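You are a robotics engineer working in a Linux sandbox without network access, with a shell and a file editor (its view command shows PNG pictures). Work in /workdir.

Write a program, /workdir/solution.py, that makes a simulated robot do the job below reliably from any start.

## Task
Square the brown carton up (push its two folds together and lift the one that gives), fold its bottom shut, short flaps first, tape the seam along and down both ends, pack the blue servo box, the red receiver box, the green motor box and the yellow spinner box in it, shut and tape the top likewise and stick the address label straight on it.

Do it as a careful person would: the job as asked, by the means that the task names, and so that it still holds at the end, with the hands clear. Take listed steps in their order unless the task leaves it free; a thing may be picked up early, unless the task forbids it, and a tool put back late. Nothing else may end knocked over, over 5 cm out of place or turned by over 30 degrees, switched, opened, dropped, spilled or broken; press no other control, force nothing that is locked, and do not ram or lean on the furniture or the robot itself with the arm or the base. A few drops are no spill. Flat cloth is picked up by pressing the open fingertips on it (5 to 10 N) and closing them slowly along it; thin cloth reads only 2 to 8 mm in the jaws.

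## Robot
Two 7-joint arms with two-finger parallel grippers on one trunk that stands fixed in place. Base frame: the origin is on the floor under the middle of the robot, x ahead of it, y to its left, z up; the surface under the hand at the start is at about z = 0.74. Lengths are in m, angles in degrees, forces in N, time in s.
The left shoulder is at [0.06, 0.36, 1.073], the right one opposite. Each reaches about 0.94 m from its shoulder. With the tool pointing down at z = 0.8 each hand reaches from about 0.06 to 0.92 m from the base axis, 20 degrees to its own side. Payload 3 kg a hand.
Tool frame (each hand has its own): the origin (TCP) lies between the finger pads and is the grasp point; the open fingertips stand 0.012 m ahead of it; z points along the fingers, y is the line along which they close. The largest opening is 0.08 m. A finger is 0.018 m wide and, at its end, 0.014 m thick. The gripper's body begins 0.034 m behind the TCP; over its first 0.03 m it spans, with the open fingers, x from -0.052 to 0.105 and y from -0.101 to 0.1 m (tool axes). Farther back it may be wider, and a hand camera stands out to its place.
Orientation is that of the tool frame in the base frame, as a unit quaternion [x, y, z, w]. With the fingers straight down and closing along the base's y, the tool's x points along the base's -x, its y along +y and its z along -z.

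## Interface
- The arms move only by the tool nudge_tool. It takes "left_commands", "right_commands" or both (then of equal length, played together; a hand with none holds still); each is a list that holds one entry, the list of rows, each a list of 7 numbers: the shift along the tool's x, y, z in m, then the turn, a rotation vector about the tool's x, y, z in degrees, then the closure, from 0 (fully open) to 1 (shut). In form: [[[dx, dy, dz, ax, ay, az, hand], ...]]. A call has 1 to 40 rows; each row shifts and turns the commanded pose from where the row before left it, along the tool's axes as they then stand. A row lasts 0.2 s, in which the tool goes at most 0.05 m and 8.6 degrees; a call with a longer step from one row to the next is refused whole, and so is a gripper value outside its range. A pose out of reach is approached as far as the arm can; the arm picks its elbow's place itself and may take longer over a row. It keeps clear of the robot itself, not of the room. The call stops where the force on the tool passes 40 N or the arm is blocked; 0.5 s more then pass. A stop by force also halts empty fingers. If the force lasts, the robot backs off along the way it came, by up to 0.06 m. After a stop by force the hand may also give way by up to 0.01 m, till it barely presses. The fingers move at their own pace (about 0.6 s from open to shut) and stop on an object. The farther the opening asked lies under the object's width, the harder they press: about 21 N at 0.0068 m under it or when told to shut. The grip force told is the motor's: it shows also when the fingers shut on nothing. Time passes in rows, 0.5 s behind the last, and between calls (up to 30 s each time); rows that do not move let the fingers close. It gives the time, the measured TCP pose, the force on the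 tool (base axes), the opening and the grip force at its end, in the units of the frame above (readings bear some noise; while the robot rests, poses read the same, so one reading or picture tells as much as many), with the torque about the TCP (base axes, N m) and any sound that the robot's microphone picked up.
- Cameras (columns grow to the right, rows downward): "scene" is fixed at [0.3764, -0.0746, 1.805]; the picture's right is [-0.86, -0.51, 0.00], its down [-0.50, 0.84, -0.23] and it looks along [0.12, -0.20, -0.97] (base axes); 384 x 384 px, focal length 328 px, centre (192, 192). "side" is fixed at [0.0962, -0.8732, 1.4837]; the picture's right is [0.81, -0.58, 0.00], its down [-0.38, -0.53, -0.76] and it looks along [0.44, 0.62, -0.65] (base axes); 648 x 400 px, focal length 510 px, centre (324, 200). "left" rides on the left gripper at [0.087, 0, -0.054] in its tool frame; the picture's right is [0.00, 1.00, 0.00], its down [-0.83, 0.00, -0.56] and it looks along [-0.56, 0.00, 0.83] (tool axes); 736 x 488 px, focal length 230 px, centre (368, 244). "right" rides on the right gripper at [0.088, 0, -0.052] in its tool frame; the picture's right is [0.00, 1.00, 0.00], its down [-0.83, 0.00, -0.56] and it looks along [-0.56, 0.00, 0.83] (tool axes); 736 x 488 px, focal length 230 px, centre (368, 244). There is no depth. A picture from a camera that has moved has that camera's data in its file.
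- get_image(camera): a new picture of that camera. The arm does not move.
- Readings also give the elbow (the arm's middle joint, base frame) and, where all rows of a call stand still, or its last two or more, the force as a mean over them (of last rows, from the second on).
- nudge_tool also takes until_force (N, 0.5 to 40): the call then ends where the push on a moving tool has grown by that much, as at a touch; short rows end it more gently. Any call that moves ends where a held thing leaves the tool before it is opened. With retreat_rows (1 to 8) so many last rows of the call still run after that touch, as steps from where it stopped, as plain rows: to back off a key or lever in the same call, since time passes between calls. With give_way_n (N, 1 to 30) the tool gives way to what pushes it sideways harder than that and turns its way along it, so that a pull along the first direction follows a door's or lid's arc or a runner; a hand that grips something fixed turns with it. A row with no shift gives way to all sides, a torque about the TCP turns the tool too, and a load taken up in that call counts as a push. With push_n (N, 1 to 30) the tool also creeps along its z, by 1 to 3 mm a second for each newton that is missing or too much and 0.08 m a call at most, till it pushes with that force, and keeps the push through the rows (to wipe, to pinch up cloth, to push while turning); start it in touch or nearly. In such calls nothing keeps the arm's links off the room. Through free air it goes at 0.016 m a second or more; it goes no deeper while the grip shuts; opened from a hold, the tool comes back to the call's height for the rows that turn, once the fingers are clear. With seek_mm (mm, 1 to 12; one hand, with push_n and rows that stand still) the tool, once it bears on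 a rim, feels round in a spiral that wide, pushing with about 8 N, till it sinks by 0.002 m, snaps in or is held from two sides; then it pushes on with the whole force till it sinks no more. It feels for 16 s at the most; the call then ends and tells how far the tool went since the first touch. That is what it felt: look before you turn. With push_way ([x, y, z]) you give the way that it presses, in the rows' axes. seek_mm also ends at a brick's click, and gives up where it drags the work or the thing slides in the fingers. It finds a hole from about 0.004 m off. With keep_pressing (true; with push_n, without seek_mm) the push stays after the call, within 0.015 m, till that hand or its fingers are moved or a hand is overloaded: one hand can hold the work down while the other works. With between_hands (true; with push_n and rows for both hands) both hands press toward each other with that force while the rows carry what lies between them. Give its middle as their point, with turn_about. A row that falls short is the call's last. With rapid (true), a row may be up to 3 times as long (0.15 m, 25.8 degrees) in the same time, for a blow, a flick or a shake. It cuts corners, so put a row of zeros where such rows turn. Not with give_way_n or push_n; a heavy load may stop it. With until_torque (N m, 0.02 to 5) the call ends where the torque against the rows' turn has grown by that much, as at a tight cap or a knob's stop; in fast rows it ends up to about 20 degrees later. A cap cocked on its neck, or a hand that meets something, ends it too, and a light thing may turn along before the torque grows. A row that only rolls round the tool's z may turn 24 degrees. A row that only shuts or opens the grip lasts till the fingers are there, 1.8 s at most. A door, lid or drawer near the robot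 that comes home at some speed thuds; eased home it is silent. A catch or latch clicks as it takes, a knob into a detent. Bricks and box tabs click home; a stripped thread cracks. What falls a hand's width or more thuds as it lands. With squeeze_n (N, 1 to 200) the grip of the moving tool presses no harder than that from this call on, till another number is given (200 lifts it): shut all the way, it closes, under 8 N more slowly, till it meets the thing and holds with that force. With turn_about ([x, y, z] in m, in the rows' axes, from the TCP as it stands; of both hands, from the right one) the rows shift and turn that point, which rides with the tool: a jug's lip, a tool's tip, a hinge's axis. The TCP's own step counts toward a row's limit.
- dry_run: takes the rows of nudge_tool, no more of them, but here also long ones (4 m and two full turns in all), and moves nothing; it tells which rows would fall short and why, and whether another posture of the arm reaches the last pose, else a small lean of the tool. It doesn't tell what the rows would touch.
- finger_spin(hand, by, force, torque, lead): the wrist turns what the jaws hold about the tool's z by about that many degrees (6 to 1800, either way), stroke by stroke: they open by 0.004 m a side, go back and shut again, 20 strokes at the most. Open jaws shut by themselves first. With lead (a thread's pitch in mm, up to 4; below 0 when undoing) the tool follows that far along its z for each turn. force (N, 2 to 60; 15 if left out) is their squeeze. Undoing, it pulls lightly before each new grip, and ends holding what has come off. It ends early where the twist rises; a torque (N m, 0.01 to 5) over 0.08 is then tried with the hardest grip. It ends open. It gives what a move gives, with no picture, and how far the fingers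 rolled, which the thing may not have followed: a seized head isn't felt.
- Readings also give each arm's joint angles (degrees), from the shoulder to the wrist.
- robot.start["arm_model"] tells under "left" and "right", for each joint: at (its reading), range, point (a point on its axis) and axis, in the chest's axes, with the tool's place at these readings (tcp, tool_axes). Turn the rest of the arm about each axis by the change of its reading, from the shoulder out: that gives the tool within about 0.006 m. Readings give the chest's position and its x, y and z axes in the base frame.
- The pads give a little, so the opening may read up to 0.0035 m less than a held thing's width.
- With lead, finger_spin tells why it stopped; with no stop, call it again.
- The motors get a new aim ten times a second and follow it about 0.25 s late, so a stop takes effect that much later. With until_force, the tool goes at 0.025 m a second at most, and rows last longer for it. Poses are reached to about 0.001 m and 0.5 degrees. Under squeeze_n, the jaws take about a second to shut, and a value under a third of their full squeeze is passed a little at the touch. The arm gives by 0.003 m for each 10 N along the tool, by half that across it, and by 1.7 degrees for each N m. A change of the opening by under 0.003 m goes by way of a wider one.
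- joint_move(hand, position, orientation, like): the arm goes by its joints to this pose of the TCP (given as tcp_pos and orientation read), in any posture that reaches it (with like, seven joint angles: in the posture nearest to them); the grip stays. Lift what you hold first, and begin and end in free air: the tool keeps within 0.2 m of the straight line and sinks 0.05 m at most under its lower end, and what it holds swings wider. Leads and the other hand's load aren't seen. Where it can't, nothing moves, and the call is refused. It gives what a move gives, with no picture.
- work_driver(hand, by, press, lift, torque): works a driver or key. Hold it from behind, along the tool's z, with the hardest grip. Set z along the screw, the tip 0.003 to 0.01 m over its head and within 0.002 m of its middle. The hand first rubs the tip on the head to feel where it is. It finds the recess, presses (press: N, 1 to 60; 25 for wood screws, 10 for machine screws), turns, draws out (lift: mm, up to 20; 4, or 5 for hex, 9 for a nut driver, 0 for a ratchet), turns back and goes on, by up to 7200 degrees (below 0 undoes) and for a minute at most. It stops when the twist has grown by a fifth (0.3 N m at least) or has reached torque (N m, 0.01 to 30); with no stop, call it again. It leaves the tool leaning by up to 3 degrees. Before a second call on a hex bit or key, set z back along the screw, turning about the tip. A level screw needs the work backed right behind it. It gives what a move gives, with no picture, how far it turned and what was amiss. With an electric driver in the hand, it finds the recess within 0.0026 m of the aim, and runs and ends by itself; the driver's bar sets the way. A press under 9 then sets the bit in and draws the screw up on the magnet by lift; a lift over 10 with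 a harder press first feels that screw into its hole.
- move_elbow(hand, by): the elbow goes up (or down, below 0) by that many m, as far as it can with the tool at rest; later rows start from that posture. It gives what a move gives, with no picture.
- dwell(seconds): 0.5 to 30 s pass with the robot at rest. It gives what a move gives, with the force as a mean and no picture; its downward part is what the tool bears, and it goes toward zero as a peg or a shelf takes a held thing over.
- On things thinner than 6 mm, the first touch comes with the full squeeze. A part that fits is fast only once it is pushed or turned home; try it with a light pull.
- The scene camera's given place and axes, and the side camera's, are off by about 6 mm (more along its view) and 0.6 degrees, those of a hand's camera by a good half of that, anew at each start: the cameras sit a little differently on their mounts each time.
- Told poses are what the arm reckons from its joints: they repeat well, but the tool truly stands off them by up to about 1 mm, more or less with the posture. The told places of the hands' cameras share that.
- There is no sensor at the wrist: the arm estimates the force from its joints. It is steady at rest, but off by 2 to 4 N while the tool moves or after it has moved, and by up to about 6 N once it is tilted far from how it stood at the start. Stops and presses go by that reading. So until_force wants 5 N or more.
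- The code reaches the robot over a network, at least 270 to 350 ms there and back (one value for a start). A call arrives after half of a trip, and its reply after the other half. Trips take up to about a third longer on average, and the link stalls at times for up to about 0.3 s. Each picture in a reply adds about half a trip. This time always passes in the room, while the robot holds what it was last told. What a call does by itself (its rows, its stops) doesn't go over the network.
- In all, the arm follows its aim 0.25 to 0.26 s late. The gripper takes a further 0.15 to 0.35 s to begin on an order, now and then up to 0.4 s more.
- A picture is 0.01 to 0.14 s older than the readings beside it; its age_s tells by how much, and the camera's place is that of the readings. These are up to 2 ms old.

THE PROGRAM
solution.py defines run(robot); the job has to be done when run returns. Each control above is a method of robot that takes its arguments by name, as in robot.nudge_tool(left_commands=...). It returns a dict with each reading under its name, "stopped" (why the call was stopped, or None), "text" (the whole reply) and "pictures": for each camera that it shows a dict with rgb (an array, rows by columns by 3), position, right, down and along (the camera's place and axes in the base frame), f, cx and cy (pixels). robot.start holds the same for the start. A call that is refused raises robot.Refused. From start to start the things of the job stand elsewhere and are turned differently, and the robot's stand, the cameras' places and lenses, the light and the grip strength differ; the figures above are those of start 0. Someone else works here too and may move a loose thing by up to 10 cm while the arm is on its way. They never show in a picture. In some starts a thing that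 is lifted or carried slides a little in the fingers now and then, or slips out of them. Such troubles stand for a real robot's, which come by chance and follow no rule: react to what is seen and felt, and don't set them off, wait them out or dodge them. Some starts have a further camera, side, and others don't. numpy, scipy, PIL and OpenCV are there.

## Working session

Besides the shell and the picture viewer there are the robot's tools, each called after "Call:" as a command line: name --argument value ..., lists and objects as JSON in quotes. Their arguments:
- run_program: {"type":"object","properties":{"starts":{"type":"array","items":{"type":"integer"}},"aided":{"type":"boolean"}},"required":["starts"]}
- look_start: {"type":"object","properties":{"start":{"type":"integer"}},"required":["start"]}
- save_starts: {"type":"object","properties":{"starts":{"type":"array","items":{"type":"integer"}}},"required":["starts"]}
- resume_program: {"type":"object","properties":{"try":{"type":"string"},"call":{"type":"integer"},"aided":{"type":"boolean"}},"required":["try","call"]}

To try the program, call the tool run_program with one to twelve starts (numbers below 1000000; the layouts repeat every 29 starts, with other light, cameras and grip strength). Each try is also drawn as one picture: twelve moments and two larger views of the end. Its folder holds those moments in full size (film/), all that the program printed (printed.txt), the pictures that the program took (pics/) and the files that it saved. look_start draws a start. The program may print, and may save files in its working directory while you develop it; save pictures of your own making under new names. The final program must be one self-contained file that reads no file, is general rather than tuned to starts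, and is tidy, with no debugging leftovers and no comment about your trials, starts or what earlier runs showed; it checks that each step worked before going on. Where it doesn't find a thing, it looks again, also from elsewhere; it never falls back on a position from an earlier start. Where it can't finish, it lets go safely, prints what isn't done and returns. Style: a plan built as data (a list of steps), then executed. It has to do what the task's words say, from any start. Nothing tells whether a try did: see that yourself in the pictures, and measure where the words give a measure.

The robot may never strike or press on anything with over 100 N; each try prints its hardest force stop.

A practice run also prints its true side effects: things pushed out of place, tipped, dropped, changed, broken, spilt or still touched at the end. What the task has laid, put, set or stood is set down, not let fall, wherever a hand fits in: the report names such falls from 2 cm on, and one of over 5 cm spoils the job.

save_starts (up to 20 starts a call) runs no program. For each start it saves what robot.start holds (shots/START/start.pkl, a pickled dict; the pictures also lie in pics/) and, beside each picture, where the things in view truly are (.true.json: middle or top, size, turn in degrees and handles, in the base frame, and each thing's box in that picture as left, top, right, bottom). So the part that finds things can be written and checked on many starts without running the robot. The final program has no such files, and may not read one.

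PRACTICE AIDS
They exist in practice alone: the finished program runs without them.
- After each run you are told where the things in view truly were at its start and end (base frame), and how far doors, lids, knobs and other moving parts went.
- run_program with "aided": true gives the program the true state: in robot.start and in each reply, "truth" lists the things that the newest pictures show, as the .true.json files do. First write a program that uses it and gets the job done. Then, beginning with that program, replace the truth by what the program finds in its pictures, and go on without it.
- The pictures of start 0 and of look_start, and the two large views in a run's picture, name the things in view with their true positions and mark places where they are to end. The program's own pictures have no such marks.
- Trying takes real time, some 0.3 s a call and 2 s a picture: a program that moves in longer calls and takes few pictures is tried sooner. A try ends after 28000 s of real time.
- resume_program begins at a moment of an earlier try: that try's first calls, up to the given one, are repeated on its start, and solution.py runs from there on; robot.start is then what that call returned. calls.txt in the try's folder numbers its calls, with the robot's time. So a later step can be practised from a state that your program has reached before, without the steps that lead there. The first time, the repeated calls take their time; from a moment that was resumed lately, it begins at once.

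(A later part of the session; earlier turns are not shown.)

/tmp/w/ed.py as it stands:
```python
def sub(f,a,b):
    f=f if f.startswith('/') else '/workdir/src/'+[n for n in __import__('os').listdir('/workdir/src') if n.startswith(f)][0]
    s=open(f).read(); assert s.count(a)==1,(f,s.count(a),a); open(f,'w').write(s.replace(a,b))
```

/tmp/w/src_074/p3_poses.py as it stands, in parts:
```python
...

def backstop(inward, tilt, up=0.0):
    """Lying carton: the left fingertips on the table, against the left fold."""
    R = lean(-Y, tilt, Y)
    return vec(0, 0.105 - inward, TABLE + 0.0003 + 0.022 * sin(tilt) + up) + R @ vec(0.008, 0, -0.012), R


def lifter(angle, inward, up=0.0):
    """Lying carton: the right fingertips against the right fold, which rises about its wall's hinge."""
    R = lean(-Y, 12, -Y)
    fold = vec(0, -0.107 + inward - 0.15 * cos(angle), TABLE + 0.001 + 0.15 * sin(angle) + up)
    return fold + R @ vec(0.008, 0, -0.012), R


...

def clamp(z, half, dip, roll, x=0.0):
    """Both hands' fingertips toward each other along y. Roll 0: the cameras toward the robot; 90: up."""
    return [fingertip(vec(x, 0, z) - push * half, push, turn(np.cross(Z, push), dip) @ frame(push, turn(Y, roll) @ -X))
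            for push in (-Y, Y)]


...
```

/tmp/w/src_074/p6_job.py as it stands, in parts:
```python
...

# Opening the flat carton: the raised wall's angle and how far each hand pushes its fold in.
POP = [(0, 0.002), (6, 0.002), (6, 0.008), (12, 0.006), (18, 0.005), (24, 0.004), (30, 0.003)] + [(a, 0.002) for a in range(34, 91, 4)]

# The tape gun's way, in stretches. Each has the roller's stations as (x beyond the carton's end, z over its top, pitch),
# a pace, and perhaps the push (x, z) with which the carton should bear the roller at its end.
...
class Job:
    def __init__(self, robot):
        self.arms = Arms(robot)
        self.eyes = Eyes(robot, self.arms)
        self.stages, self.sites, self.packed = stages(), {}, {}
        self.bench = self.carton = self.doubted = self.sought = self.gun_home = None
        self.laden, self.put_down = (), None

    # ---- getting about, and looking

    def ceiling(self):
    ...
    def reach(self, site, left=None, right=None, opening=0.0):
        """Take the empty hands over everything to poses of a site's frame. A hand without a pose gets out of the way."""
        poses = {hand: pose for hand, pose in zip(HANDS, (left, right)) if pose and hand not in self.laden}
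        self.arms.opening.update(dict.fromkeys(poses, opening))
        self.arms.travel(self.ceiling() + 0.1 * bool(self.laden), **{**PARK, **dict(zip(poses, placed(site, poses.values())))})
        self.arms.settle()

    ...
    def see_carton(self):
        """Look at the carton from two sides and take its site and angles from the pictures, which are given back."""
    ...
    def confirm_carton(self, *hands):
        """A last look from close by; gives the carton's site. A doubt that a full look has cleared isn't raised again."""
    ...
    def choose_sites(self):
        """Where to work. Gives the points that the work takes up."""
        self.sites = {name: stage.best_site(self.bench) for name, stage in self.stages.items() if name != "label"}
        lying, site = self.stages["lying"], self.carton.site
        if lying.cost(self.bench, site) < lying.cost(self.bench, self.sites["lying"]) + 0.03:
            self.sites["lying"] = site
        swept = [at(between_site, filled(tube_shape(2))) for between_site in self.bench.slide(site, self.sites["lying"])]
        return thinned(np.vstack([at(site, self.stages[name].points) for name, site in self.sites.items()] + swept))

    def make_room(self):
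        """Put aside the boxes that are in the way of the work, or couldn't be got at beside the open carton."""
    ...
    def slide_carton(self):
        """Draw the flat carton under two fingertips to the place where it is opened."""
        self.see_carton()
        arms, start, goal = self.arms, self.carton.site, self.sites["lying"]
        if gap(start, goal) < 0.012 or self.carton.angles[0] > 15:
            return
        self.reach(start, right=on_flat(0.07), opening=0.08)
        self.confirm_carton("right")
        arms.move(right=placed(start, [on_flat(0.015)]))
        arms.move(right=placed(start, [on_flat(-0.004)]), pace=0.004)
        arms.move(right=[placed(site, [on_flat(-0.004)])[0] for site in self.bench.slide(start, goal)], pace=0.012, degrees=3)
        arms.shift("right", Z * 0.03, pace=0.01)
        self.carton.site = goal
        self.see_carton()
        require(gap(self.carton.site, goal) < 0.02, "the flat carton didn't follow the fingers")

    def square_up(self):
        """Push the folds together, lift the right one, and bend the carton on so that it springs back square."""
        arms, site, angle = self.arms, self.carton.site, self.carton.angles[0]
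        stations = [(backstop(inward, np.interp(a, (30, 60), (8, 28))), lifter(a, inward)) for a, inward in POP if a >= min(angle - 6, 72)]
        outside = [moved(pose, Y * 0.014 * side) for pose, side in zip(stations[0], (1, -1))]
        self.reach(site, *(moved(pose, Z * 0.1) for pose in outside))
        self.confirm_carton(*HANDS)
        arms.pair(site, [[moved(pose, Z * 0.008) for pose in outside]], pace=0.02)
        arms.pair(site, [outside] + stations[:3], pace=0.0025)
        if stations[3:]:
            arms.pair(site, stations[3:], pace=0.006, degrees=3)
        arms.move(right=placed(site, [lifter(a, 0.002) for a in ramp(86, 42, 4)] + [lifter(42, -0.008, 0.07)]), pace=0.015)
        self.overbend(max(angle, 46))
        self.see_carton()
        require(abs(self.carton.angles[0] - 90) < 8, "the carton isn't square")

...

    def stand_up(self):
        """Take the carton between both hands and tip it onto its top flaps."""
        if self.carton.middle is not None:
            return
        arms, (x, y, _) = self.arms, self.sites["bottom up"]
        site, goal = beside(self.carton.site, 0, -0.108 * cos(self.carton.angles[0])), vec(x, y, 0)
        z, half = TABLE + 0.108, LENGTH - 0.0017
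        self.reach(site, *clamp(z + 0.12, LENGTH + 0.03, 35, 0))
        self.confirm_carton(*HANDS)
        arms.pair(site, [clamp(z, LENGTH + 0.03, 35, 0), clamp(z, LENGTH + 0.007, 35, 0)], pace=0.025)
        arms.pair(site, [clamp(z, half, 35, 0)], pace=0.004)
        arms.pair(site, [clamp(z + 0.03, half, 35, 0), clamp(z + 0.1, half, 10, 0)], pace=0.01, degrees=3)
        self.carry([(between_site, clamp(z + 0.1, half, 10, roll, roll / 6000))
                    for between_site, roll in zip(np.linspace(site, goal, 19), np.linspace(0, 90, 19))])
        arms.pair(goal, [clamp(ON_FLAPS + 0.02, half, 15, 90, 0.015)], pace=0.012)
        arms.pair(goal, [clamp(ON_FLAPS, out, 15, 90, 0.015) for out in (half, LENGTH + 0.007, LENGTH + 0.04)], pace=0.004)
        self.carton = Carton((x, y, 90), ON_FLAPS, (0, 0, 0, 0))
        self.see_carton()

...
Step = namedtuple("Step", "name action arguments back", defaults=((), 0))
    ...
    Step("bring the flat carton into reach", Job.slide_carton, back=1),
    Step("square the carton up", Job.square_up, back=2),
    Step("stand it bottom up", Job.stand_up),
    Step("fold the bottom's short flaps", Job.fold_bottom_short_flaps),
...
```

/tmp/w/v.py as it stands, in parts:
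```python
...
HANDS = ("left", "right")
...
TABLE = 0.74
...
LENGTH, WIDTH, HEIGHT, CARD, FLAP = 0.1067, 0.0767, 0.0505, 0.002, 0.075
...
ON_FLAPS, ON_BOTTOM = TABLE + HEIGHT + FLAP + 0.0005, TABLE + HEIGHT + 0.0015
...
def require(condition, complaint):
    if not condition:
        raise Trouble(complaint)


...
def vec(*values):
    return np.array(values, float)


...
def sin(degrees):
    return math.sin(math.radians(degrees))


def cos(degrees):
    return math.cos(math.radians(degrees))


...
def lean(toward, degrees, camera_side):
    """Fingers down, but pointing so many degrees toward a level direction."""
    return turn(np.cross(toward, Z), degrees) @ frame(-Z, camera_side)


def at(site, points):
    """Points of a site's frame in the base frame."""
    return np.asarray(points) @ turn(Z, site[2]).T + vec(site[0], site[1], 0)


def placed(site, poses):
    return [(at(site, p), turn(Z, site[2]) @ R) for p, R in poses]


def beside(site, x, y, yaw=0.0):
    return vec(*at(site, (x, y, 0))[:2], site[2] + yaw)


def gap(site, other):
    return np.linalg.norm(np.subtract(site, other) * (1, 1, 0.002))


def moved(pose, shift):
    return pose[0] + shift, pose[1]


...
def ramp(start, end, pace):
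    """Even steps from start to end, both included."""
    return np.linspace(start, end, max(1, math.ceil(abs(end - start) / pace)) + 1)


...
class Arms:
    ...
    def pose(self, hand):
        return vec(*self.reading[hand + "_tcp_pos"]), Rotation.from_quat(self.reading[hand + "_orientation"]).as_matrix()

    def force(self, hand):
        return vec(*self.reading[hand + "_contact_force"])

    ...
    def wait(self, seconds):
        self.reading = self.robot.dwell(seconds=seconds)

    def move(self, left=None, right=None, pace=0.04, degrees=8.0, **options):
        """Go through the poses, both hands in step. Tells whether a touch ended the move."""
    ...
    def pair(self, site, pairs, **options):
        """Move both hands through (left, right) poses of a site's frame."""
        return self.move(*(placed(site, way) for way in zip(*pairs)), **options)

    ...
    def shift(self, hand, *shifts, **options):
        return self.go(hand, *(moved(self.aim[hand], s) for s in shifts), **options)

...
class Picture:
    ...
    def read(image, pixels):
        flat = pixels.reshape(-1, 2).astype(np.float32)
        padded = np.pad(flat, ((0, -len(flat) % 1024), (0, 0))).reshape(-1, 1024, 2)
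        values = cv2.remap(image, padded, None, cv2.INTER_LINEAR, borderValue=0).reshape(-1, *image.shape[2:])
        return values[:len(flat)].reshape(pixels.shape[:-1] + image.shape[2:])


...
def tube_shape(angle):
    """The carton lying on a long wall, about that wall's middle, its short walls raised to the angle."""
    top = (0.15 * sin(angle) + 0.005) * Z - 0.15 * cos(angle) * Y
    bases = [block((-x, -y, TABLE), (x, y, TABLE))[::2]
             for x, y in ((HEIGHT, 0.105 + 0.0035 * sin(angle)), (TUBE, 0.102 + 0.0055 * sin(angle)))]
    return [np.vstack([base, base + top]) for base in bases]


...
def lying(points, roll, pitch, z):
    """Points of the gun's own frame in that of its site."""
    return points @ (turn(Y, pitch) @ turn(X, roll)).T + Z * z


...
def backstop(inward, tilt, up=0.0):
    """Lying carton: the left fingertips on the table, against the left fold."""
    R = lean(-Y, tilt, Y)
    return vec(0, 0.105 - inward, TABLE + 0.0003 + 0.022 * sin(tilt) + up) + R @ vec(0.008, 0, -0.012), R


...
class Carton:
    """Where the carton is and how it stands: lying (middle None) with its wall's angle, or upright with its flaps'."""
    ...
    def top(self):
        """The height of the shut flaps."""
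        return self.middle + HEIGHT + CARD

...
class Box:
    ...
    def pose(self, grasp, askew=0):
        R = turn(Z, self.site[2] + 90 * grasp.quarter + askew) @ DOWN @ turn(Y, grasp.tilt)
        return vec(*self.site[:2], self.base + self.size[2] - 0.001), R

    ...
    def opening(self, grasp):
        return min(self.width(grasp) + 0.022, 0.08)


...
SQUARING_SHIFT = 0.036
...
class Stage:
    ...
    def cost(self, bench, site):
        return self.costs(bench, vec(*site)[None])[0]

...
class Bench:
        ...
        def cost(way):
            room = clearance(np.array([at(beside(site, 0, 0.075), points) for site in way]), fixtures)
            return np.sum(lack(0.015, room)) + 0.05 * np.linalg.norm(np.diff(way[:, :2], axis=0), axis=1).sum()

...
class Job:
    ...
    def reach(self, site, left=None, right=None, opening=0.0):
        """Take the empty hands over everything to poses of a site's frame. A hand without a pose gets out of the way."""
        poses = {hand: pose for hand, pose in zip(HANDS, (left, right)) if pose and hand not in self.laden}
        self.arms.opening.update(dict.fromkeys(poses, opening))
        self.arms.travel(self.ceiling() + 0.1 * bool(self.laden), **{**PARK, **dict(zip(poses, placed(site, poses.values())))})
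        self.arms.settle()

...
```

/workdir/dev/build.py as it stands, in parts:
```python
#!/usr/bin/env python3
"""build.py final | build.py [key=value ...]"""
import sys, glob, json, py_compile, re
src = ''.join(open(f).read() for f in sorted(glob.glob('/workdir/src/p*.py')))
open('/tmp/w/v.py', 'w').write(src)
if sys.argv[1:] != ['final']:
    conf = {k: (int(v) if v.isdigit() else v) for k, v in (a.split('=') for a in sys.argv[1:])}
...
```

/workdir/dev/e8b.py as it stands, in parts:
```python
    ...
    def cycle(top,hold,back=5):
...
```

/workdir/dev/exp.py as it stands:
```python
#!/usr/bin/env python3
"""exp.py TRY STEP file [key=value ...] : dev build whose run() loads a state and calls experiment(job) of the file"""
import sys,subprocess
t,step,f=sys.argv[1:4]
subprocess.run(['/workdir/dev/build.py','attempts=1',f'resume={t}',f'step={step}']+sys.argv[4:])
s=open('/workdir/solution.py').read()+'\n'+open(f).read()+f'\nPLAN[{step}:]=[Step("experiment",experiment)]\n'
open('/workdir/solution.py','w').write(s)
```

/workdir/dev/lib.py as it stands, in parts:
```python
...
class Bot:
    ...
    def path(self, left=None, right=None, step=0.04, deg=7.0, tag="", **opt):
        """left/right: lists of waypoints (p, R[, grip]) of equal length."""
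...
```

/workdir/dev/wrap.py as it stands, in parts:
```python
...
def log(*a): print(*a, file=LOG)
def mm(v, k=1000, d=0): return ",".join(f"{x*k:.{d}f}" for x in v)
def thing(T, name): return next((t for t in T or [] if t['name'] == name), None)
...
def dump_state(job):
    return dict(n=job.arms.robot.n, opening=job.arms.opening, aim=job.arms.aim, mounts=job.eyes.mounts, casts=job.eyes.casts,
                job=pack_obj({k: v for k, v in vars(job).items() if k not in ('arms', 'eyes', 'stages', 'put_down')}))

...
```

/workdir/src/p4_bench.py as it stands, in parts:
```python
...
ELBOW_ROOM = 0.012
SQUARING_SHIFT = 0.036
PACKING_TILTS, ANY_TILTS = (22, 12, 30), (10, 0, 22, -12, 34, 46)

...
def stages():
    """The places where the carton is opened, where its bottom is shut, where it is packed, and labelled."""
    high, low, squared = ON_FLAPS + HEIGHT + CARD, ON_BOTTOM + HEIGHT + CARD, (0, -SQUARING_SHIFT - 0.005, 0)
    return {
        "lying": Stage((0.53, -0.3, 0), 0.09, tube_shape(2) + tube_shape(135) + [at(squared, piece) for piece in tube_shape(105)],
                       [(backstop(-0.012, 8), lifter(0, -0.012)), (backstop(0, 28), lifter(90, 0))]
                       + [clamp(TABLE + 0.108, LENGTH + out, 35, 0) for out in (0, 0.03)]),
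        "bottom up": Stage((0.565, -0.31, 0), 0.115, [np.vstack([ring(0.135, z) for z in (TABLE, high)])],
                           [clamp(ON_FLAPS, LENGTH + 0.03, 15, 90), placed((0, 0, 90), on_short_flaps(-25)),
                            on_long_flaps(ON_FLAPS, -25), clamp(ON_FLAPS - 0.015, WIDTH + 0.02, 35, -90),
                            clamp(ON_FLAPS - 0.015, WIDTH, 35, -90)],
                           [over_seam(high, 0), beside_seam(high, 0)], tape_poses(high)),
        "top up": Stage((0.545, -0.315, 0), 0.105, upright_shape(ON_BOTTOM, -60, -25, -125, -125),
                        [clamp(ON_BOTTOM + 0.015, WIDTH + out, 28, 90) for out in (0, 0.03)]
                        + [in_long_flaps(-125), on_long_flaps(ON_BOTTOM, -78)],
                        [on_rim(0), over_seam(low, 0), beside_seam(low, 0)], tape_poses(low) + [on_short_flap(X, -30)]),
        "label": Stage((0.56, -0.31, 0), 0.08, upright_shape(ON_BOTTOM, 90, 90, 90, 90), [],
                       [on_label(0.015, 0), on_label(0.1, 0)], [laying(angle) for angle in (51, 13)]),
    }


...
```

```bash
cd /workdir; cat > /tmp/w/x1.py <<'E'
def angle(job):
    T = job.arms.robot.truth
    w = thing(T, 'brown carton left wall') or thing(T, 'brown carton right wall'); b = thing(T, 'brown carton back wall')
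    return w['now'] if w else 180 - b['now'] if b else -1
def say(job, tag):
    log(f"   EXP {tag} angle {angle(job):.1f} L {mm(job.arms.force('left'),1)} R {mm(job.arms.force('right'),1)} dR {mm(job.arms.pose('right')[0]-job.arms.aim['right'][0],1000,1)}")
def tip(a, inward, dz):
    R = lean(Y, 20, -X)
    return vec(0, -0.105 + inward - 0.15 * cos(a), TABLE + 0.0035 + 0.15 * sin(a) + dz) - R @ vec(0, -0.04, 0.012), R
def experiment(job):
    arms = job.arms; site = job.carton.site
    job.reach(site, backstop(-0.012, 8, 0.1), tip(2, -0.012, 0.1))
    arms.opening['right'] = 0.08
    for dl, dr in [(0, 0), (0, -0.003), (0, -0.0015), (0, 0.0015), (0, 0.0025), (0.0015, 0), (0.0015, -0.0015), (0.0015, 0.0015), (0.003, 0)]:
        try:
            arms.pair(site, [(backstop(-0.012, 8, 0.008), tip(2, -0.012, 0.008))], pace=0.02)
            arms.pair(site, [(backstop(i, 8, dl), tip(2, i, dr)) for i in (-0.012, 0.0095)], pace=0.0025)
            say(job, f"{dl} {dr} push")
            arms.pair(site, [(backstop(0.0095, 8, dl), tip(7, 0.0095, dr))], pace=0.0025)
            say(job, f"{dl} {dr} pop")
            arms.pair(site, [(backstop(i, 8, dl), tip(a, i, dr)) for a, i in ((2, 0.006), (2, -0.012))], pace=0.004)
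        except Trouble as t:
            log('   EXP', t)
E
dev/exp.py 074_start52,074_start34,074_start30 3 /tmp/w/x1.py
```

```text
074_start52 ['==== 3 square the carton up after call 84 cpu 34']
074_start34 ['==== 3 square the carton up after call 37 cpu 20']
074_start30 ['==== 3 square the carton up after call 45 cpu 44']
```

Call:
resume_program --try "074_start34" --call 37 --aided true

```text
start 34: the program ran to its end; ended at 174 s after 37 calls; force stops 0; side effects: parcel left is still touched; parcel gun is still touched; picture: runs/080_start34/film.png
truly, at the start (base frame, m): blue servo box middle [0.595, -0.014, 0.754], turned 16.0 degrees; brown carton inside top [0.605, -0.214, 0.818], turned -104.0 degrees; red receiver box middle [0.506, -0.01, 0.752], turned -116.0 degrees; green motor box middle [0.744, -0.047, 0.76], turned -10.0 degrees; yellow spinner box middle [0.812, -0.286, 0.758], turned -15.0 degrees; address label middle [0.885, -0.134, 0.815], turned -70.0 degrees; yellow polishing cloth middle [0.483, 0.151, 0.763], its own corners [[0.562, 0.175, 0.743], [0.542, 0.101, 0.75], [0.501, 0.096, 0.741], [0.457, 0.234, 0.742]], 22% lying open; grey sock middle [0.661, 0.13, 0.769], its own corners (two of the hem, then the upper outer ends) [[0.635, 0.095, 0.745], [0.69, 0.147, 0.749], [0.648, 0.166, 0.75], [0.693, 0.171, 0.75]], the middle of its top edge [0.659, 0.091, 0.775], 21% lying open; brown carton back bottom flap middle [0.526, -0.349, 0.751], turned to 0.0 degrees (shut 90.0, open 0.0); brown carton right bottom flap middle [0.522, -0.379, 0.744], turned to -0.0 degrees (shut 90.0, open 0.0); brown carton back wall middle [0.612, -0.37, 0.751], turned to 178.0 degrees (shut 90.0, open 0.0); brown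 carton right wall middle [0.604, -0.4, 0.744], turned to 2.0 degrees (shut 90.0, open 0.0); brown carton front bottom flap middle [0.562, -0.203, 0.742], turned to 0.0 degrees (shut 90.0, open 0.0); brown carton left bottom flap middle [0.573, -0.175, 0.748], turned to 0.0 degrees (shut 90.0, open 0.0); grey sock middle [0.805, 0.126, 0.771], its own corners (two of the hem, then the upper outer ends) [[0.759, 0.146, 0.743], [0.795, 0.106, 0.754], [0.813, 0.134, 0.741], [0.83, 0.181, 0.742]], the middle of its top edge [0.813, 0.139, 0.83], 22% lying open; brown carton back top flap middle [0.698, -0.392, 0.751], turned to 0.0 degrees (shut 90.0, open 0.0)
truly, at the end (base frame, m): brown carton middle [0.542, -0.266, 0.742], turned -96.0 degrees; blue servo box middle [0.653, -0.037, 0.754], turned 0.0 degrees; brown carton inside top [0.497, -0.261, 0.818], turned -96.0 degrees; red receiver box middle [0.506, -0.01, 0.752], turned -116.0 degrees; green motor box middle [0.744, -0.047, 0.76], turned -10.0 degrees; yellow spinner box middle [0.812, -0.286, 0.758], turned -15.0 degrees; address label middle [0.885, -0.134, 0.815], turned -70.0 degrees; brown carton left wall middle [0.545, -0.236, 0.748], turned to 2.0 degrees (shut 90.0, open 0.0); brown carton right wall middle [0.522, -0.445, 0.744], turned to 2.0 degrees (shut 90.0, open 0.0); brown carton left top flap middle [0.629, -0.245, 0.748], turned to 0.0 degrees (shut 90.0, open 0.0); brown carton back wall middle [0.525, -0.415, 0.751], turned to 178.0 degrees (shut 90.0, open 0.0); brown carton left bottom flap middle [0.461, -0.226, 0.748], turned to 0.0 degrees (shut 90.0, open 0.0); brown carton right top flap middle [0.606, -0.454, 0.744], turned to -0.1 degrees (shut 90.0, open 0.0); brown carton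 right bottom flap middle [0.437, -0.435, 0.744], turned to -0.1 degrees (shut 90.0, open 0.0); brown carton front top flap middle [0.63, -0.276, 0.742], turned to 0.0 degrees (shut 90.0, open 0.0); brown carton front bottom flap middle [0.453, -0.256, 0.742], turned to 0.1 degrees (shut 90.0, open 0.0)
truly, parts that move: brown carton back bottom flap turns from 90 (shut) to 0 (open) degrees: 0 at the start, 0 to 0.1 on the way, 0.1 at the end; brown carton right bottom flap turns from 90 (shut) to 0 (open) degrees: -0 at the start, -0.1 to -0 on the way, -0.1 at the end; brown carton back wall turns from 90 (shut) to 0 (open) degrees: 178 at the start, 172.6 to 178 on the way, 178 at the end; brown carton right wall turns from 90 (shut) to 0 (open) degrees: 2 at the start, 2 to 2 on the way, 2 at the end; brown carton front bottom flap turns from 90 (shut) to 0 (open) degrees: 0 at the start, 0 to 0.1 on the way, 0.1 at the end; brown carton left bottom flap turns from 90 (shut) to 0 (open) degrees: 0 at the start, 0 to 0 on the way, 0 at the end; brown carton back top flap turns from 90 (shut) to 0 (open) degrees: 0 at the start, 0 to 0.1 on the way, 0.1 at the end; brown carton right top flap turns from 90 (shut) to 0 (open) degrees: -0 at the start, -0.1 to -0 on the way, -0.1 at the end
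The carton is packed, taped and labelled.
```

Call:
resume_program --try "074_start52" --call 84 --aided true

```text
start 52: the program ran to its end; ended at 285 s after 37 calls; force stops 0; side effects: none; picture: runs/081_start52/film.png
truly, at the start (base frame, m): brown carton middle [0.499, -0.297, 0.742], turned -79.0 degrees; blue servo box middle [0.434, -0.108, 0.754], turned -172.0 degrees; brown carton inside top [0.455, -0.305, 0.818], turned -79.0 degrees; red receiver box middle [0.601, -0.004, 0.752], turned -130.0 degrees; green motor box middle [0.55, -0.13, 0.76], turned 85.0 degrees; yellow spinner box middle [0.642, -0.137, 0.758], turned -81.0 degrees; address label middle [0.743, -0.144, 0.815], turned -90.0 degrees; brown carton front bottom flap middle [0.412, -0.313, 0.742], turned to 0.0 degrees (shut 90.0, open 0.0); brown carton left bottom flap middle [0.41, -0.283, 0.748], turned to 0.0 degrees (shut 90.0, open 0.0); brown carton back bottom flap middle [0.44, -0.46, 0.751], turned to 0.0 degrees (shut 90.0, open 0.0); brown carton left wall middle [0.493, -0.267, 0.748], turned to 2.0 degrees (shut 90.0, open 0.0); brown carton back wall middle [0.527, -0.444, 0.751], turned to 178.0 degrees (shut 90.0, open 0.0); yellow polishing cloth middle [0.383, 0.151, 0.763], its own corners [[0.462, 0.175, 0.743], [0.442, 0.101, 0.75], [0.401, 0.096, 0.741], [0.357, 0.234, 0.742]], 22% lying open; grey sock middle [0.561, 0.13, 0.769], its own corners (two of the hem, then the upper outer ends) [[0.535, 0.095, 0.745], [0.59, 0.147, 0.749], [0.548, 0.166, 0.75], [0.593, 0.171, 0.75]], the middle of its top edge [0.559, 0.091, 0.775], 21% lying open; brown carton left top flap middle [0.577, -0.251, 0.748], turned to 0.0 degrees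 (shut 90.0, open 0.0); brown carton front top flap middle [0.586, -0.28, 0.742], turned to 0.0 degrees (shut 90.0, open 0.0)
truly, at the end (base frame, m): brown carton middle [0.495, -0.281, 0.742], turned -94.0 degrees; blue servo box middle [0.408, -0.025, 0.754], turned -180.0 degrees; brown carton inside top [0.45, -0.277, 0.818], turned -94.0 degrees; red receiver box middle [0.601, -0.004, 0.752], turned -130.0 degrees; green motor box middle [0.707, -0.026, 0.76], turned -180.0 degrees; yellow spinner box middle [0.642, -0.137, 0.758], turned -81.0 degrees; address label middle [0.743, -0.144, 0.815], turned -90.0 degrees; brown carton left wall middle [0.497, -0.251, 0.748], turned to 2.0 degrees (shut 90.0, open 0.0); brown carton right wall middle [0.481, -0.46, 0.744], turned to 2.0 degrees (shut 90.0, open 0.0); brown carton back wall middle [0.484, -0.43, 0.751], turned to 178.0 degrees (shut 90.0, open 0.0); brown carton left top flap middle [0.582, -0.257, 0.748], turned to 0.0 degrees (shut 90.0, open 0.0); brown carton right top flap middle [0.566, -0.467, 0.744], turned to -0.0 degrees (shut 90.0, open 0.0); brown carton left bottom flap middle [0.412, -0.244, 0.748], turned to 0.0 degrees (shut 90.0, open 0.0); brown carton right bottom flap middle [0.397, -0.454, 0.744], turned to -0.0 degrees (shut 90.0, open 0.0); brown carton back top flap middle [0.572, -0.437, 0.751], turned to 0.0 degrees (shut 90.0, open 0.0); brown carton front top flap middle [0.583, -0.287, 0.742], turned to 0.1 degrees (shut 90.0, open 0.0)
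truly, parts that move: brown carton front bottom flap turns from 90 (shut) to 0 (open) degrees: 0 at the start, 0 to 0.1 on the way, 0.1 at the end; brown carton left bottom flap turns from 90 (shut) to 0 (open) degrees: 0 at the start, 0 to 0 on the way, 0 at the end; brown carton back bottom flap turns from 90 (shut) to 0 (open) degrees: 0 at the start, 0 to 0 on the way, 0 at the end; brown carton left wall turns from 90 (shut) to 0 (open) degrees: 2 at the start, 2 to 8.4 on the way, 2 at the end; brown carton back wall turns from 90 (shut) to 0 (open) degrees: 178 at the start, 171.6 to 178 on the way, 178 at the end; brown carton left top flap turns from 90 (shut) to 0 (open) degrees: 0 at the start, 0 to 0 on the way, 0 at the end; brown carton front top flap turns from 90 (shut) to 0 (open) degrees: 0 at the start, 0 to 0.1 on the way, 0.1 at the end; brown carton back top flap turns from 90 (shut) to 0 (open) degrees: 0 at the start, 0 to 0 on the way, 0 at the end
The carton is packed, taped and labelled.
```

```bash
cd /workdir/runs; for d in $(ls -d 08[01]*); do echo $d; grep -E "EXP|TROUBLE" $d/log.txt | cut -c1-130; done
```

```text
080_start34
   EXP 0 0 push angle 2.7 L 1,17,3 R 0,-21,1 dR -0.7,-9.7,2.6
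   EXP 0 0 pop angle 7.3 L 1,17,2 R -1,-18,-0 dR -0.7,-9.6,1.6
   EXP 0 -0.003 push angle 2.0 L 1,16,4 R -1,-20,2 dR -0.5,-10.0,1.7
   EXP 0 -0.003 pop angle 6.5 L 2,16,3 R -1,-18,-2 dR -1.1,-10.6,0.5
   EXP 0 -0.0015 push angle 2.5 L 2,17,3 R -2,-19,3 dR -0.3,-9.8,1.9
   EXP 0 -0.0015 pop angle 7.1 L 2,17,3 R -3,-18,0 dR -1.3,-9.7,1.3
   EXP 0 0.0015 push angle 2.0 L 1,16,3 R -2,-18,2 dR -0.3,-10.6,1.8
   EXP 0 0.0015 pop angle 7.5 L 1,16,2 R -2,-16,-0 dR -1.2,-10.3,1.3
   EXP 0 0.0025 push angle 2.0 L 1,14,2 R -1,-18,1 dR 0.1,-10.9,1.5
   EXP 0 0.0025 pop angle 2.1 L 1,15,2 R -1,-17,-1 dR -1.3,-10.9,0.8
   EXP 0.0015 0 push angle 2.5 L 2,13,0 R -1,-17,0 dR -0.5,-11.2,1.1
   EXP 0.0015 0 pop angle 7.1 L 2,13,0 R -2,-16,-2 dR -1.1,-11.2,-0.0
   EXP 0.0015 -0.0015 push angle 2.0 L 2,14,2 R -3,-17,2 dR -0.6,-11.4,0.4
   EXP 0.0015 -0.0015 pop angle 6.5 L 2,14,2 R -1,-16,-2 dR -1.8,-11.8,-0.6
   EXP 0.0015 0.0015 push angle 2.0 L 1,15,1 R -3,-14,3 dR -0.5,-11.7,0.6
   EXP 0.0015 0.0015 pop angle 2.1 L 1,15,3 R -3,-15,-1 dR -1.5,-11.8,-0.0
   EXP 0.003 0 push angle 2.0 L 1,1,1 R -1,-6,1 dR -0.3,-7.0,-0.5
   EXP 0.003 0 pop angle 2.0 L 1,0,1 R -1,-4,-2 dR -1.0,-5.9,-1.3
081_start52
   EXP 0 0 push angle 3.1 L -0,23,5 R -4,-21,0 dR -0.1,-9.9,2.2
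   EXP 0 0 pop angle 8.4 L 1,22,5 R -1,-20,1 dR 0.5,-9.5,3.0
   EXP 0 -0.003 push angle 2.0 L 1,22,4 R -2,-20,-1 dR -0.5,-10.3,1.2
   EXP 0 -0.003 pop angle 2.0 L 1,23,5 R -2,-21,0 dR 0.7,-10.8,2.1
   EXP 0 -0.0015 push angle 2.0 L 1,21,5 R -3,-19,-0 dR -0.1,-10.8,1.2
   EXP 0 -0.0015 pop angle 2.1 L 1,22,3 R -2,-20,1 dR 0.2,-10.9,1.7
   EXP 0 0.0015 push angle 3.0 L 2,20,3 R -2,-18,-0 dR 0.6,-11.0,1.2
   EXP 0 0.0015 pop angle 8.3 L 3,20,2 R -2,-17,1 dR 0.2,-10.6,2.0
   EXP 0 0.0025 push angle 3.0 L 1,17,3 R -3,-16,0 dR -0.1,-11.2,0.5
   EXP 0 0.0025 pop angle 8.3 L 1,17,3 R -3,-15,0 dR 0.6,-11.1,1.3
   EXP 0.0015 0 push angle 2.6 L 2,16,3 R -3,-18,1 dR -0.1,-11.8,0.7
   EXP 0.0015 0 pop angle 7.6 L 2,17,4 R -2,-17,2 dR -0.4,-11.9,0.8
   EXP 0.0015 -0.0015 push angle 2.0 L 2,18,3 R -3,-16,-1 dR -0.6,-11.8,0.0
   EXP 0.0015 -0.0015 pop angle 2.0 L 2,19,3 R -2,-17,0 dR -0.0,-12.2,0.5
   EXP 0.0015 0.0015 push angle 2.0 L 0,6,5 R -2,-8,0 dR -0.2,-7.8,-0.5
   EXP 0.0015 0.0015 pop angle 2.1 L 1,5,4 R -1,-5,0 dR -0.0,-6.9,-0.8
   EXP 0.003 0 push angle 2.0 L 0,4,3 R -1,-4,0 dR -0.4,-6.6,-1.7
   EXP 0.003 0 pop angle 2.0 L 0,4,4 R -2,-2,-2 dR 0.2,-6.3,-1.0
```

```bash
cd /tmp/w; W=150 ./l 081:52 84 125 | grep -v EXP | cut -c1-150 | sed -E 's/experiment:[0-9]+//' | head -40
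```

```text
[85]  t201 |L 505,-173,855 F0,-0,1 w0.0 |R 478,-531,874 F-1,0,1 w0.0 ## C[496,-299,742 y-95 t0] Bb=0 Bt=0 Bw=178 Fb=0 Ft=0 Lb=0 Lt=0 Lw=2 Rt=-0 
[86]  t203 |L 506,-173,762 F-1,0,0 w0.0 |R 479,-532,782 F-2,0,2 w80.0
[87]  t207 |L 507,-186,754 F-0,23,5 w0.0 |R 480,-520,776 F-4,-21,0 w80.1 ## C[498,-301,742 y-95 t0] Bw=177 Lw=3 
[88]  t209 |L 508,-186,753 F1,22,5 w0.0 |R 481,-519,790 F-1,-20,1 w80.1 ## Bw=172 Lw=8 
[89]  t211 |L 506,-173,754 F-0,1,0 w0.0 |R 479,-532,774 F-1,3,2 w80.0 ## C[496,-300,742 y-95 t0] Bw=178 Lw=2 
[90]  t212 |L 506,-173,762 F1,0,-1 w0.0 |R 478,-532,781 F-1,0,0 w80.0
[91]  t216 |L 507,-186,754 F1,22,4 w0.0 |R 480,-520,772 F-2,-20,-1 w80.1 ## C[498,-301,742 y-95 t0] 
[92]  t218 |L 508,-186,754 F1,23,5 w0.0 |R 481,-520,786 F-2,-21,0 w80.1 ## C[498,-301,746 y-95 t3] 
[93]  t221 |L 506,-173,754 F0,-1,-1 w0.0 |R 479,-533,770 F-0,4,4 w79.7 ## C[496,-300,742 y-95 t0] 
[94]  t222 |L 506,-173,762 F1,-1,-1 w0.0 |R 478,-532,781 F-1,1,-0 w80.0
[95]  t225 |L 507,-186,754 F1,21,5 w0.0 |R 480,-521,773 F-3,-19,-0 w80.1 ## C[497,-301,742 y-95 t0] 
[96]  t227 |L 507,-186,753 F1,22,3 w0.0 |R 480,-520,787 F-2,-20,1 w80.1 ## C[497,-301,746 y-95 t3] 
[97]  t230 |L 506,-173,754 F1,0,-2 w0.0 |R 478,-534,772 F-0,3,0 w80.0 ## C[496,-301,742 y-94 t0] 
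[98]  t231 |L 506,-173,762 F2,0,-2 w0.0 |R 478,-533,781 F-0,1,-1 w80.0
[99]  t234 |L 507,-187,754 F2,20,3 w0.0 |R 481,-521,776 F-2,-18,-0 w80.1 ## C[497,-302,742 y-95 t0] Bw=177 Lw=3 
[100]  t236 |L 507,-187,754 F3,20,2 w0.0 |R 480,-520,790 F-2,-17,1 w80.1 ## Bw=172 Lw=8 
[101]  t239 |L 506,-173,754 F2,0,-0 w0.0 |R 478,-534,775 F-2,2,1 w80.0 ## C[495,-301,742 y-94 t0] Bw=178 Lw=2 
[102]  t240 |L 505,-173,762 F0,0,0 w0.0 |R 478,-534,780 F-1,0,0 w80.0
[103]  t244 |L 507,-187,754 F1,17,3 w0.0 |R 480,-521,777 F-3,-16,0 w80.1 ## C[497,-302,742 y-95 t0] Bw=177 Lw=3 
[104]  t246 |L 507,-187,754 F1,17,3 w0.0 |R 481,-520,790 F-3,-15,0 w80.1 ## Bw=172 Lw=8 
[105]  t248 |L 506,-173,754 F1,-0,-1 w0.0 |R 478,-535,775 F-1,2,1 w80.0 ## C[495,-301,742 y-94 t0] Bw=178 Lw=2 
[106]  t249 |L 506,-173,762 F2,0,-1 w0.0 |R 478,-535,780 F-1,2,-1 w80.0
[107]  t253 |L 507,-187,756 F2,16,3 w0.0 |R 480,-522,774 F-3,-18,1 w80.1 ## C[496,-302,742 y-95 t0] Lw=3 
[108]  t255 |L 507,-187,756 F2,17,4 w0.0 |R 480,-521,788 F-2,-17,2 w80.1 ## Bw=172 Lw=8 
[109]  t257 |L 506,-173,756 F-0,-1,-0 w0.0 |R 478,-535,772 F-2,1,1 w80.0 ## C[495,-302,742 y-94 t0] Bw=178 Lw=2 
[110]  t258 |L 506,-172,762 F1,0,0 w0.0 |R 478,-535,780 F-1,2,0 w80.0
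[111]  t262 |L 507,-187,756 F2,18,3 w0.0 |R 480,-522,772 F-3,-16,-1 w80.1 ## C[496,-302,742 y-95 t0] 
[112]  t264 |L 507,-187,756 F2,19,3 w0.0 |R 480,-521,786 F-2,-17,0 w80.1 ## C[497,-302,746 y-95 t3] 
[113]  t266 |L 506,-172,757 F1,-0,-1 w0.0 |R 478,-536,771 F-1,2,1 w80.0 ## C[494,-301,742 y-94 t0] 
[114]  t268 |L 506,-172,763 F1,0,-1 w0.0 |R 478,-536,780 F-1,1,-0 w80.0
[115]  t271 |L 505,-193,758 F0,6,5 w0.0 |R 480,-518,775 F-2,-8,0 w80.0 ## C[495,-298,742 y-94 t0] 
[116]  t273 |L 505,-193,759 F1,5,4 w0.0 |R 480,-516,787 F-1,-5,0 w80.0 ## C[495,-296,746 y-94 t2] 
[117]  t276 |L 506,-174,759 F-1,-2,3 w0.0 |R 478,-536,774 F-1,3,1 w80.0 ## C[496,-279,742 y-94 t0] 
[118]  t277 |L 506,-172,763 F-0,-1,-1 w0.0 |R 478,-536,779 F-1,1,-0 w80.0 ## C[496,-278,742 y-94 t0] 
[119]  t280 |L 504,-194,759 F0,4,3 w0.0 |R 480,-517,772 F-1,-4,0 w80.0 ## C[494,-296,742 y-94 t0] 
[120]  t282 |L 504,-194,759 F0,4,4 w0.0 |R 480,-515,786 F-2,-2,-2 w80.0 ## C[494,-295,745 y-94 t2] 
[121]  t285 |L 506,-173,758 F2,2,-1 w0.0 |R 479,-537,772 F-1,3,1 w80.0 ## C[495,-281,742 y-94 t0] 
   peak 24 
```

```bash
cd /tmp/w; cat ed.py; python3 - <<'E'
import sys; sys.path.insert(0,'/tmp/w')
from ed import sub
import re
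s=open('/workdir/src/p3_poses.py').read()
a=s.index('def backstop'); b=s.index('def clamp')
new='''def backstop(angle, inward, up=0.0):
    """Lying carton: the left fingertips just over the table, against the left fold. They lean back as the wall rises."""
    tilt, clear = np.interp(angle, (30, 60), (6, 28)), np.interp(angle, (20, 60), (0.0008, 0.004))
    R = lean(-Y, tilt, Y)
    return vec(0, 0.105 - inward, TABLE + clear + 0.019 * sin(tilt) + up) + R @ vec(0.0095, 0, -0.012), R


def in_fold(angle, inward, up=0.0):
    """Lying carton: the lower fingertip of the open right hand in the crease of the right fold."""
    R = lean(Y, 20, -X)
    return vec(0, inward - 0.105 - 0.15 * cos(angle), TABLE + 0.0042 + 0.15 * sin(angle) + up) - R @ vec(0, -0.04, 0.012), R


def astride(angle, up):
    """Lying carton: that finger against the right wall, and the other one on the top, or so far over it."""
    depth = 0.08 * sin(20) - up
    return in_fold(angle, depth * min(cos(angle) / sin(angle), 0.36) - 0.004, 0.0038 - depth)


'''
open('/workdir/src/p3_poses.py','w').write(s[:a]+new+s[b:])
sub('p4','SQUARING_SHIFT = 0.036\n','')
sub('p4','high, low, squared = ON_FLAPS + HEIGHT + CARD, ON_BOTTOM + HEIGHT + CARD, (0, -SQUARING_SHIFT - 0.005, 0)','high, low = ON_FLAPS + HEIGHT + CARD, ON_BOTTOM + HEIGHT + CARD')
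sub('p4','''tube_shape(2) + tube_shape(135) + [at(squared, piece) for piece in tube_shape(105)],
                       [(backstop(-0.012, 8), lifter(0, -0.012)), (backstop(0, 28), lifter(90, 0))]
''','''tube_shape(2) + tube_shape(90) + tube_shape(135),
                       [(backstop(angle, -0.012), in_fold(angle, -0.012)) for angle in (2, 24, 60, 90)]
''')
s=open('/workdir/src/p6_job.py').read()
a=s.index("# Opening the flat carton"); b=s.index("# The tape gun's way")
s=s[:a]+'''# Opening the flat carton: the raised wall's angle and how far each hand pushes its fold in. The fold gives only if it is
# pushed at its crease, so each new attempt pushes at another height.
OPENING = [(2, 0.012), (8, 0.012), (14, 0.008), (20, 0.005), (26, 0.003), (31, 0.002), (36, 0.002)]
CREASE_HEIGHTS = (0, -0.0017, 0.0017)

'''+s[b:]
a=s.index("    def square_up"); b=s.index("    def stand_up")
s=s[:a]+'''    def take_folds(self, pair):
        """Bring the hands from above and from outside to these poses at the lying carton's folds."""
        outside = [moved(pose, Y * out) for pose, out in zip(pair, (0.014, -0.018))]
        self.reach(self.carton.site, *(moved(pose, Z * 0.1) for pose in outside), opening=(0, 0.08))
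        self.confirm_carton(*HANDS)
        self.arms.pair(self.carton.site, [[moved(pose, Z * 0.008) for pose in outside]], pace=0.02)
        self.arms.pair(self.carton.site, [outside, pair], pace=0.003)

    def open_carton(self):
        """Push the folds together and lift the right one, so far that the carton stays half open."""
        if self.carton.angles[0] > 22:
            return
        arms, site, up = self.arms, self.carton.site, next(self.crease_heights)

        def folds(stations):
            return [(backstop(angle, inward), in_fold(angle, inward, up)) for angle, inward in stations]

        start = max(2, self.carton.angles[0] - 1)
        way = [(start, 0.002)] + [(max(angle, start), inward) for angle, inward in OPENING]
        self.take_folds(*folds(way[:1]))
        arms.pair(site, folds(way[1:3]), pace=0.0025)
        arms.pair(site, folds(way[3:]), pace=0.006)
        gave = (arms.force("left") - arms.force("right"))[1] / 2 < 13
        if gave:
            arms.pair(site, folds((angle, 0.002) for angle in ramp(40, 76, 4)), pace=0.006, degrees=3)
            arms.wait(3)
        back = [(angle, 0.002) for angle in (ramp(72, 24, 4) if gave else ramp(30, 2, 4))]
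        arms.pair(site, folds(back + [(back[-1][0], -0.012)]), pace=0.012)
        self.see_carton()
        require(self.carton.angles[0] > 22, "the fold didn't give")

    def square_up(self):
        """Lead the half-open carton's top over to the left, so far that it springs back square.

        The left hand stops its base till the right one presses on its top."""
        arms, site, first = self.arms, self.carton.site, min(self.carton.angles[0] - 1, 70)
        rising = [(backstop(a, 0.002), astride(a, np.interp(a, (60, 77), (0.008, 0.003)))) for a in ramp(first, 77, 4)]
        upright = beside(site, 0, -0.024)
        self.take_folds(rising[0])
        arms.pair(site, rising[1:], pace=0.008, degrees=3)
        arms.move(right=placed(upright, [astride(96, up) for up in (0.003, -0.001, -0.006)]), pace=0.008)
        arms.shift("left", at((0, 0, site[2]), (0, 0.04, 0.05)), at((0, 0, site[2]), (0, 0.14, 0.2)), pace=0.02)
        arms.move(right=placed(upright, [astride(a, np.interp(a, (100, 120), (-0.006, -0.003))) for a in ramp(96, 135, 2)]))
        arms.wait(3)
        back = [astride(a, np.interp(a, (80, 132), (0.008, 0))) for a in ramp(132, 80, 3)]
        arms.move(right=placed(upright, back + [moved(back[-1], Z * 0.06)]))
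        self.carton = Carton(upright, None, [88])
        self.see_carton()
        require(abs(self.carton.angles[0] - 90) < 8, "the carton isn't square")

'''+s[b:]
open('/workdir/src/p6_job.py','w').write(s)
sub('p6','''        self.arms.opening.update(dict.fromkeys(poses, opening))
''','''        self.arms.opening.update({hand: width for hand, width in zip(HANDS, np.broadcast_to(opening, 2)) if hand in poses})
''')
sub('p6','''        self.laden, self.put_down = (), None

    # ---- getting''','''        self.laden, self.put_down = (), None
        self.crease_heights = itertools.cycle(CREASE_HEIGHTS)

    # ---- getting''')
sub('p6','''        if lying.cost(self.bench, site) < lying.cost(self.bench, self.sites["lying"]) + 0.03:
''','''        if gap(site, self.sites["lying"]) < 0.012 or lying.cost(self.bench, site) < lying.cost(self.bench, self.sites["lying"]) + 0.03:
''')
sub('p6','''        require(gap(self.carton.site, goal) < 0.02, "the flat carton didn't follow the fingers")''','''        self.make_room()
        require(gap(self.carton.site, self.sites["lying"]) < 0.012, "the flat carton didn't follow the fingers")''')
sub('p6','''    Step("square the carton up", Job.square_up, back=2),
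''','''    Step("push its folds together and lift the one that gives", Job.open_carton, back=2),
    Step("square it up", Job.square_up, back=3),
''')
E
cd /workdir; sed -i "s/if k not in ('arms', 'eyes', 'stages', 'put_down')/if k not in ('arms', 'eyes', 'stages', 'put_down', 'crease_heights')/" dev/wrap.py; dev/build.py attempts=3 last=5; cat dev/lay.py | head -30; cat dev/mock.py | head -40; ls /tmp/w/*.py | tr '\n' ' '
```

```text
def sub(f,a,b):
    f=f if f.startswith('/') else '/workdir/src/'+[n for n in __import__('os').listdir('/workdir/src') if n.startswith(f)][0]
    s=open(f).read(); assert s.count(a)==1,(f,s.count(a),a); open(f,'w').write(s.replace(a,b))
import json,glob,numpy as np
def truth(s):
    T={}
    for f in sorted(glob.glob(f'/workdir/shots/{s}/pics/*.true.json')):
        d=json.load(open(f)); d=d if isinstance(d,list) else d.get('things',d)
        for t in d:
            k=t['name']
            if k in T and T[k].get('centre')!=t.get('centre'): k=k+str(t.get('centre'))
            T[k]=t
    return T
"""Kinematics-only stand-in for the robot, to catch slips in the code."""
import pickle, numpy as np
from scipy.spatial.transform import Rotation as Rot
class Mock:
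    class Refused(Exception): pass
    def __init__(self, s):
        self.start = pickle.load(open(f'/workdir/shots/{s}/start.pkl','rb'))
        self.r = {k:v for k,v in self.start.items() if k not in ('pictures','arm_model')}
        self.r['text']=''; self.trace=[]; self.held={'left':0,'right':0}
    def nudge_tool(self, left_commands=None, right_commands=None, **o):
        r=dict(self.r); n=0; tr={}
        if left_commands and right_commands: assert len(left_commands[0])==len(right_commands[0])
        for h,c in (('left',left_commands),('right',right_commands)):
            p=np.array(r[h+'_tcp_pos']); R=Rot.from_quat(r[h+'_orientation']).as_matrix(); tr[h]=[(p,R)]
            if not c: continue
            n=len(c[0]); assert 1<=n<=40; tr[h]=[]
            for row in c[0]:
                assert np.linalg.norm(row[:3])<=0.05 and np.linalg.norm(row[3:6])<=8.6 and 0<=row[6]<=1,row
                p=p+R@row[:3]; R=R@Rot.from_rotvec(np.radians(row[3:6])).as_matrix(); tr[h].append((p,R))
            r[h+'_tcp_pos']=list(p); r[h+'_orientation']=list(Rot.from_matrix(R).as_quat()); r[h+'_width']=max(self.held[h],0.08*(1-row[6]))
        for i in range(n): self.trace.append({h:t[min(i,len(t)-1)] for h,t in tr.items()})
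        r['clock']+=0.2*n+0.85; self.r=r; return r
    def dwell(self, seconds):
        assert 0.5<=seconds<=30
        self.r=dict(self.r); self.r['clock']+=seconds+0.35; return self.r
    def joint_move(self, hand, position, orientation, like=None):
        r=dict(self.r); r[hand+'_tcp_pos']=position; r[hand+'_orientation']=orientation; r['clock']+=7; self.r=r; return r
    def get_image(self, camera):
        self.r['clock']+=0.45
        return {'pictures':{camera:self.start['pictures'][camera]},'text':'','stopped':None}
/tmp/w/a.py /tmp/w/all29.py /tmp/w/bs.py /tmp/w/cal.py /tmp/w/col.py /tmp/w/dims.py /tmp/w/e.py /tmp/w/e1.py /tmp/w/ed.py /tmp/w/ev.py /tmp/w/gf.py /tmp/w/gf2.py /tmp/w/gl.py /tmp/w/he.py /tmp/w/jm.py /tmp/w/ld.py /tmp/w/m2.py /tmp/w/mk.py /tmp/w/plan.py /tmp/w/plan2.py /tmp/w/pq.py /tmp/w/sh.py /tmp/w/sq.py /tmp/w/sv.py /tmp/w/sv2.py /tmp/w/sv3.py /tmp/w/sv4.py /tmp/w/t.py /tmp/w/t1.py /tmp/w/tp.py /tmp/w/tq.py /tmp/w/ts.py /tmp/w/v.py /tmp/w/x.py /tmp/w/x1.py /tmp/w/x2.py 
```

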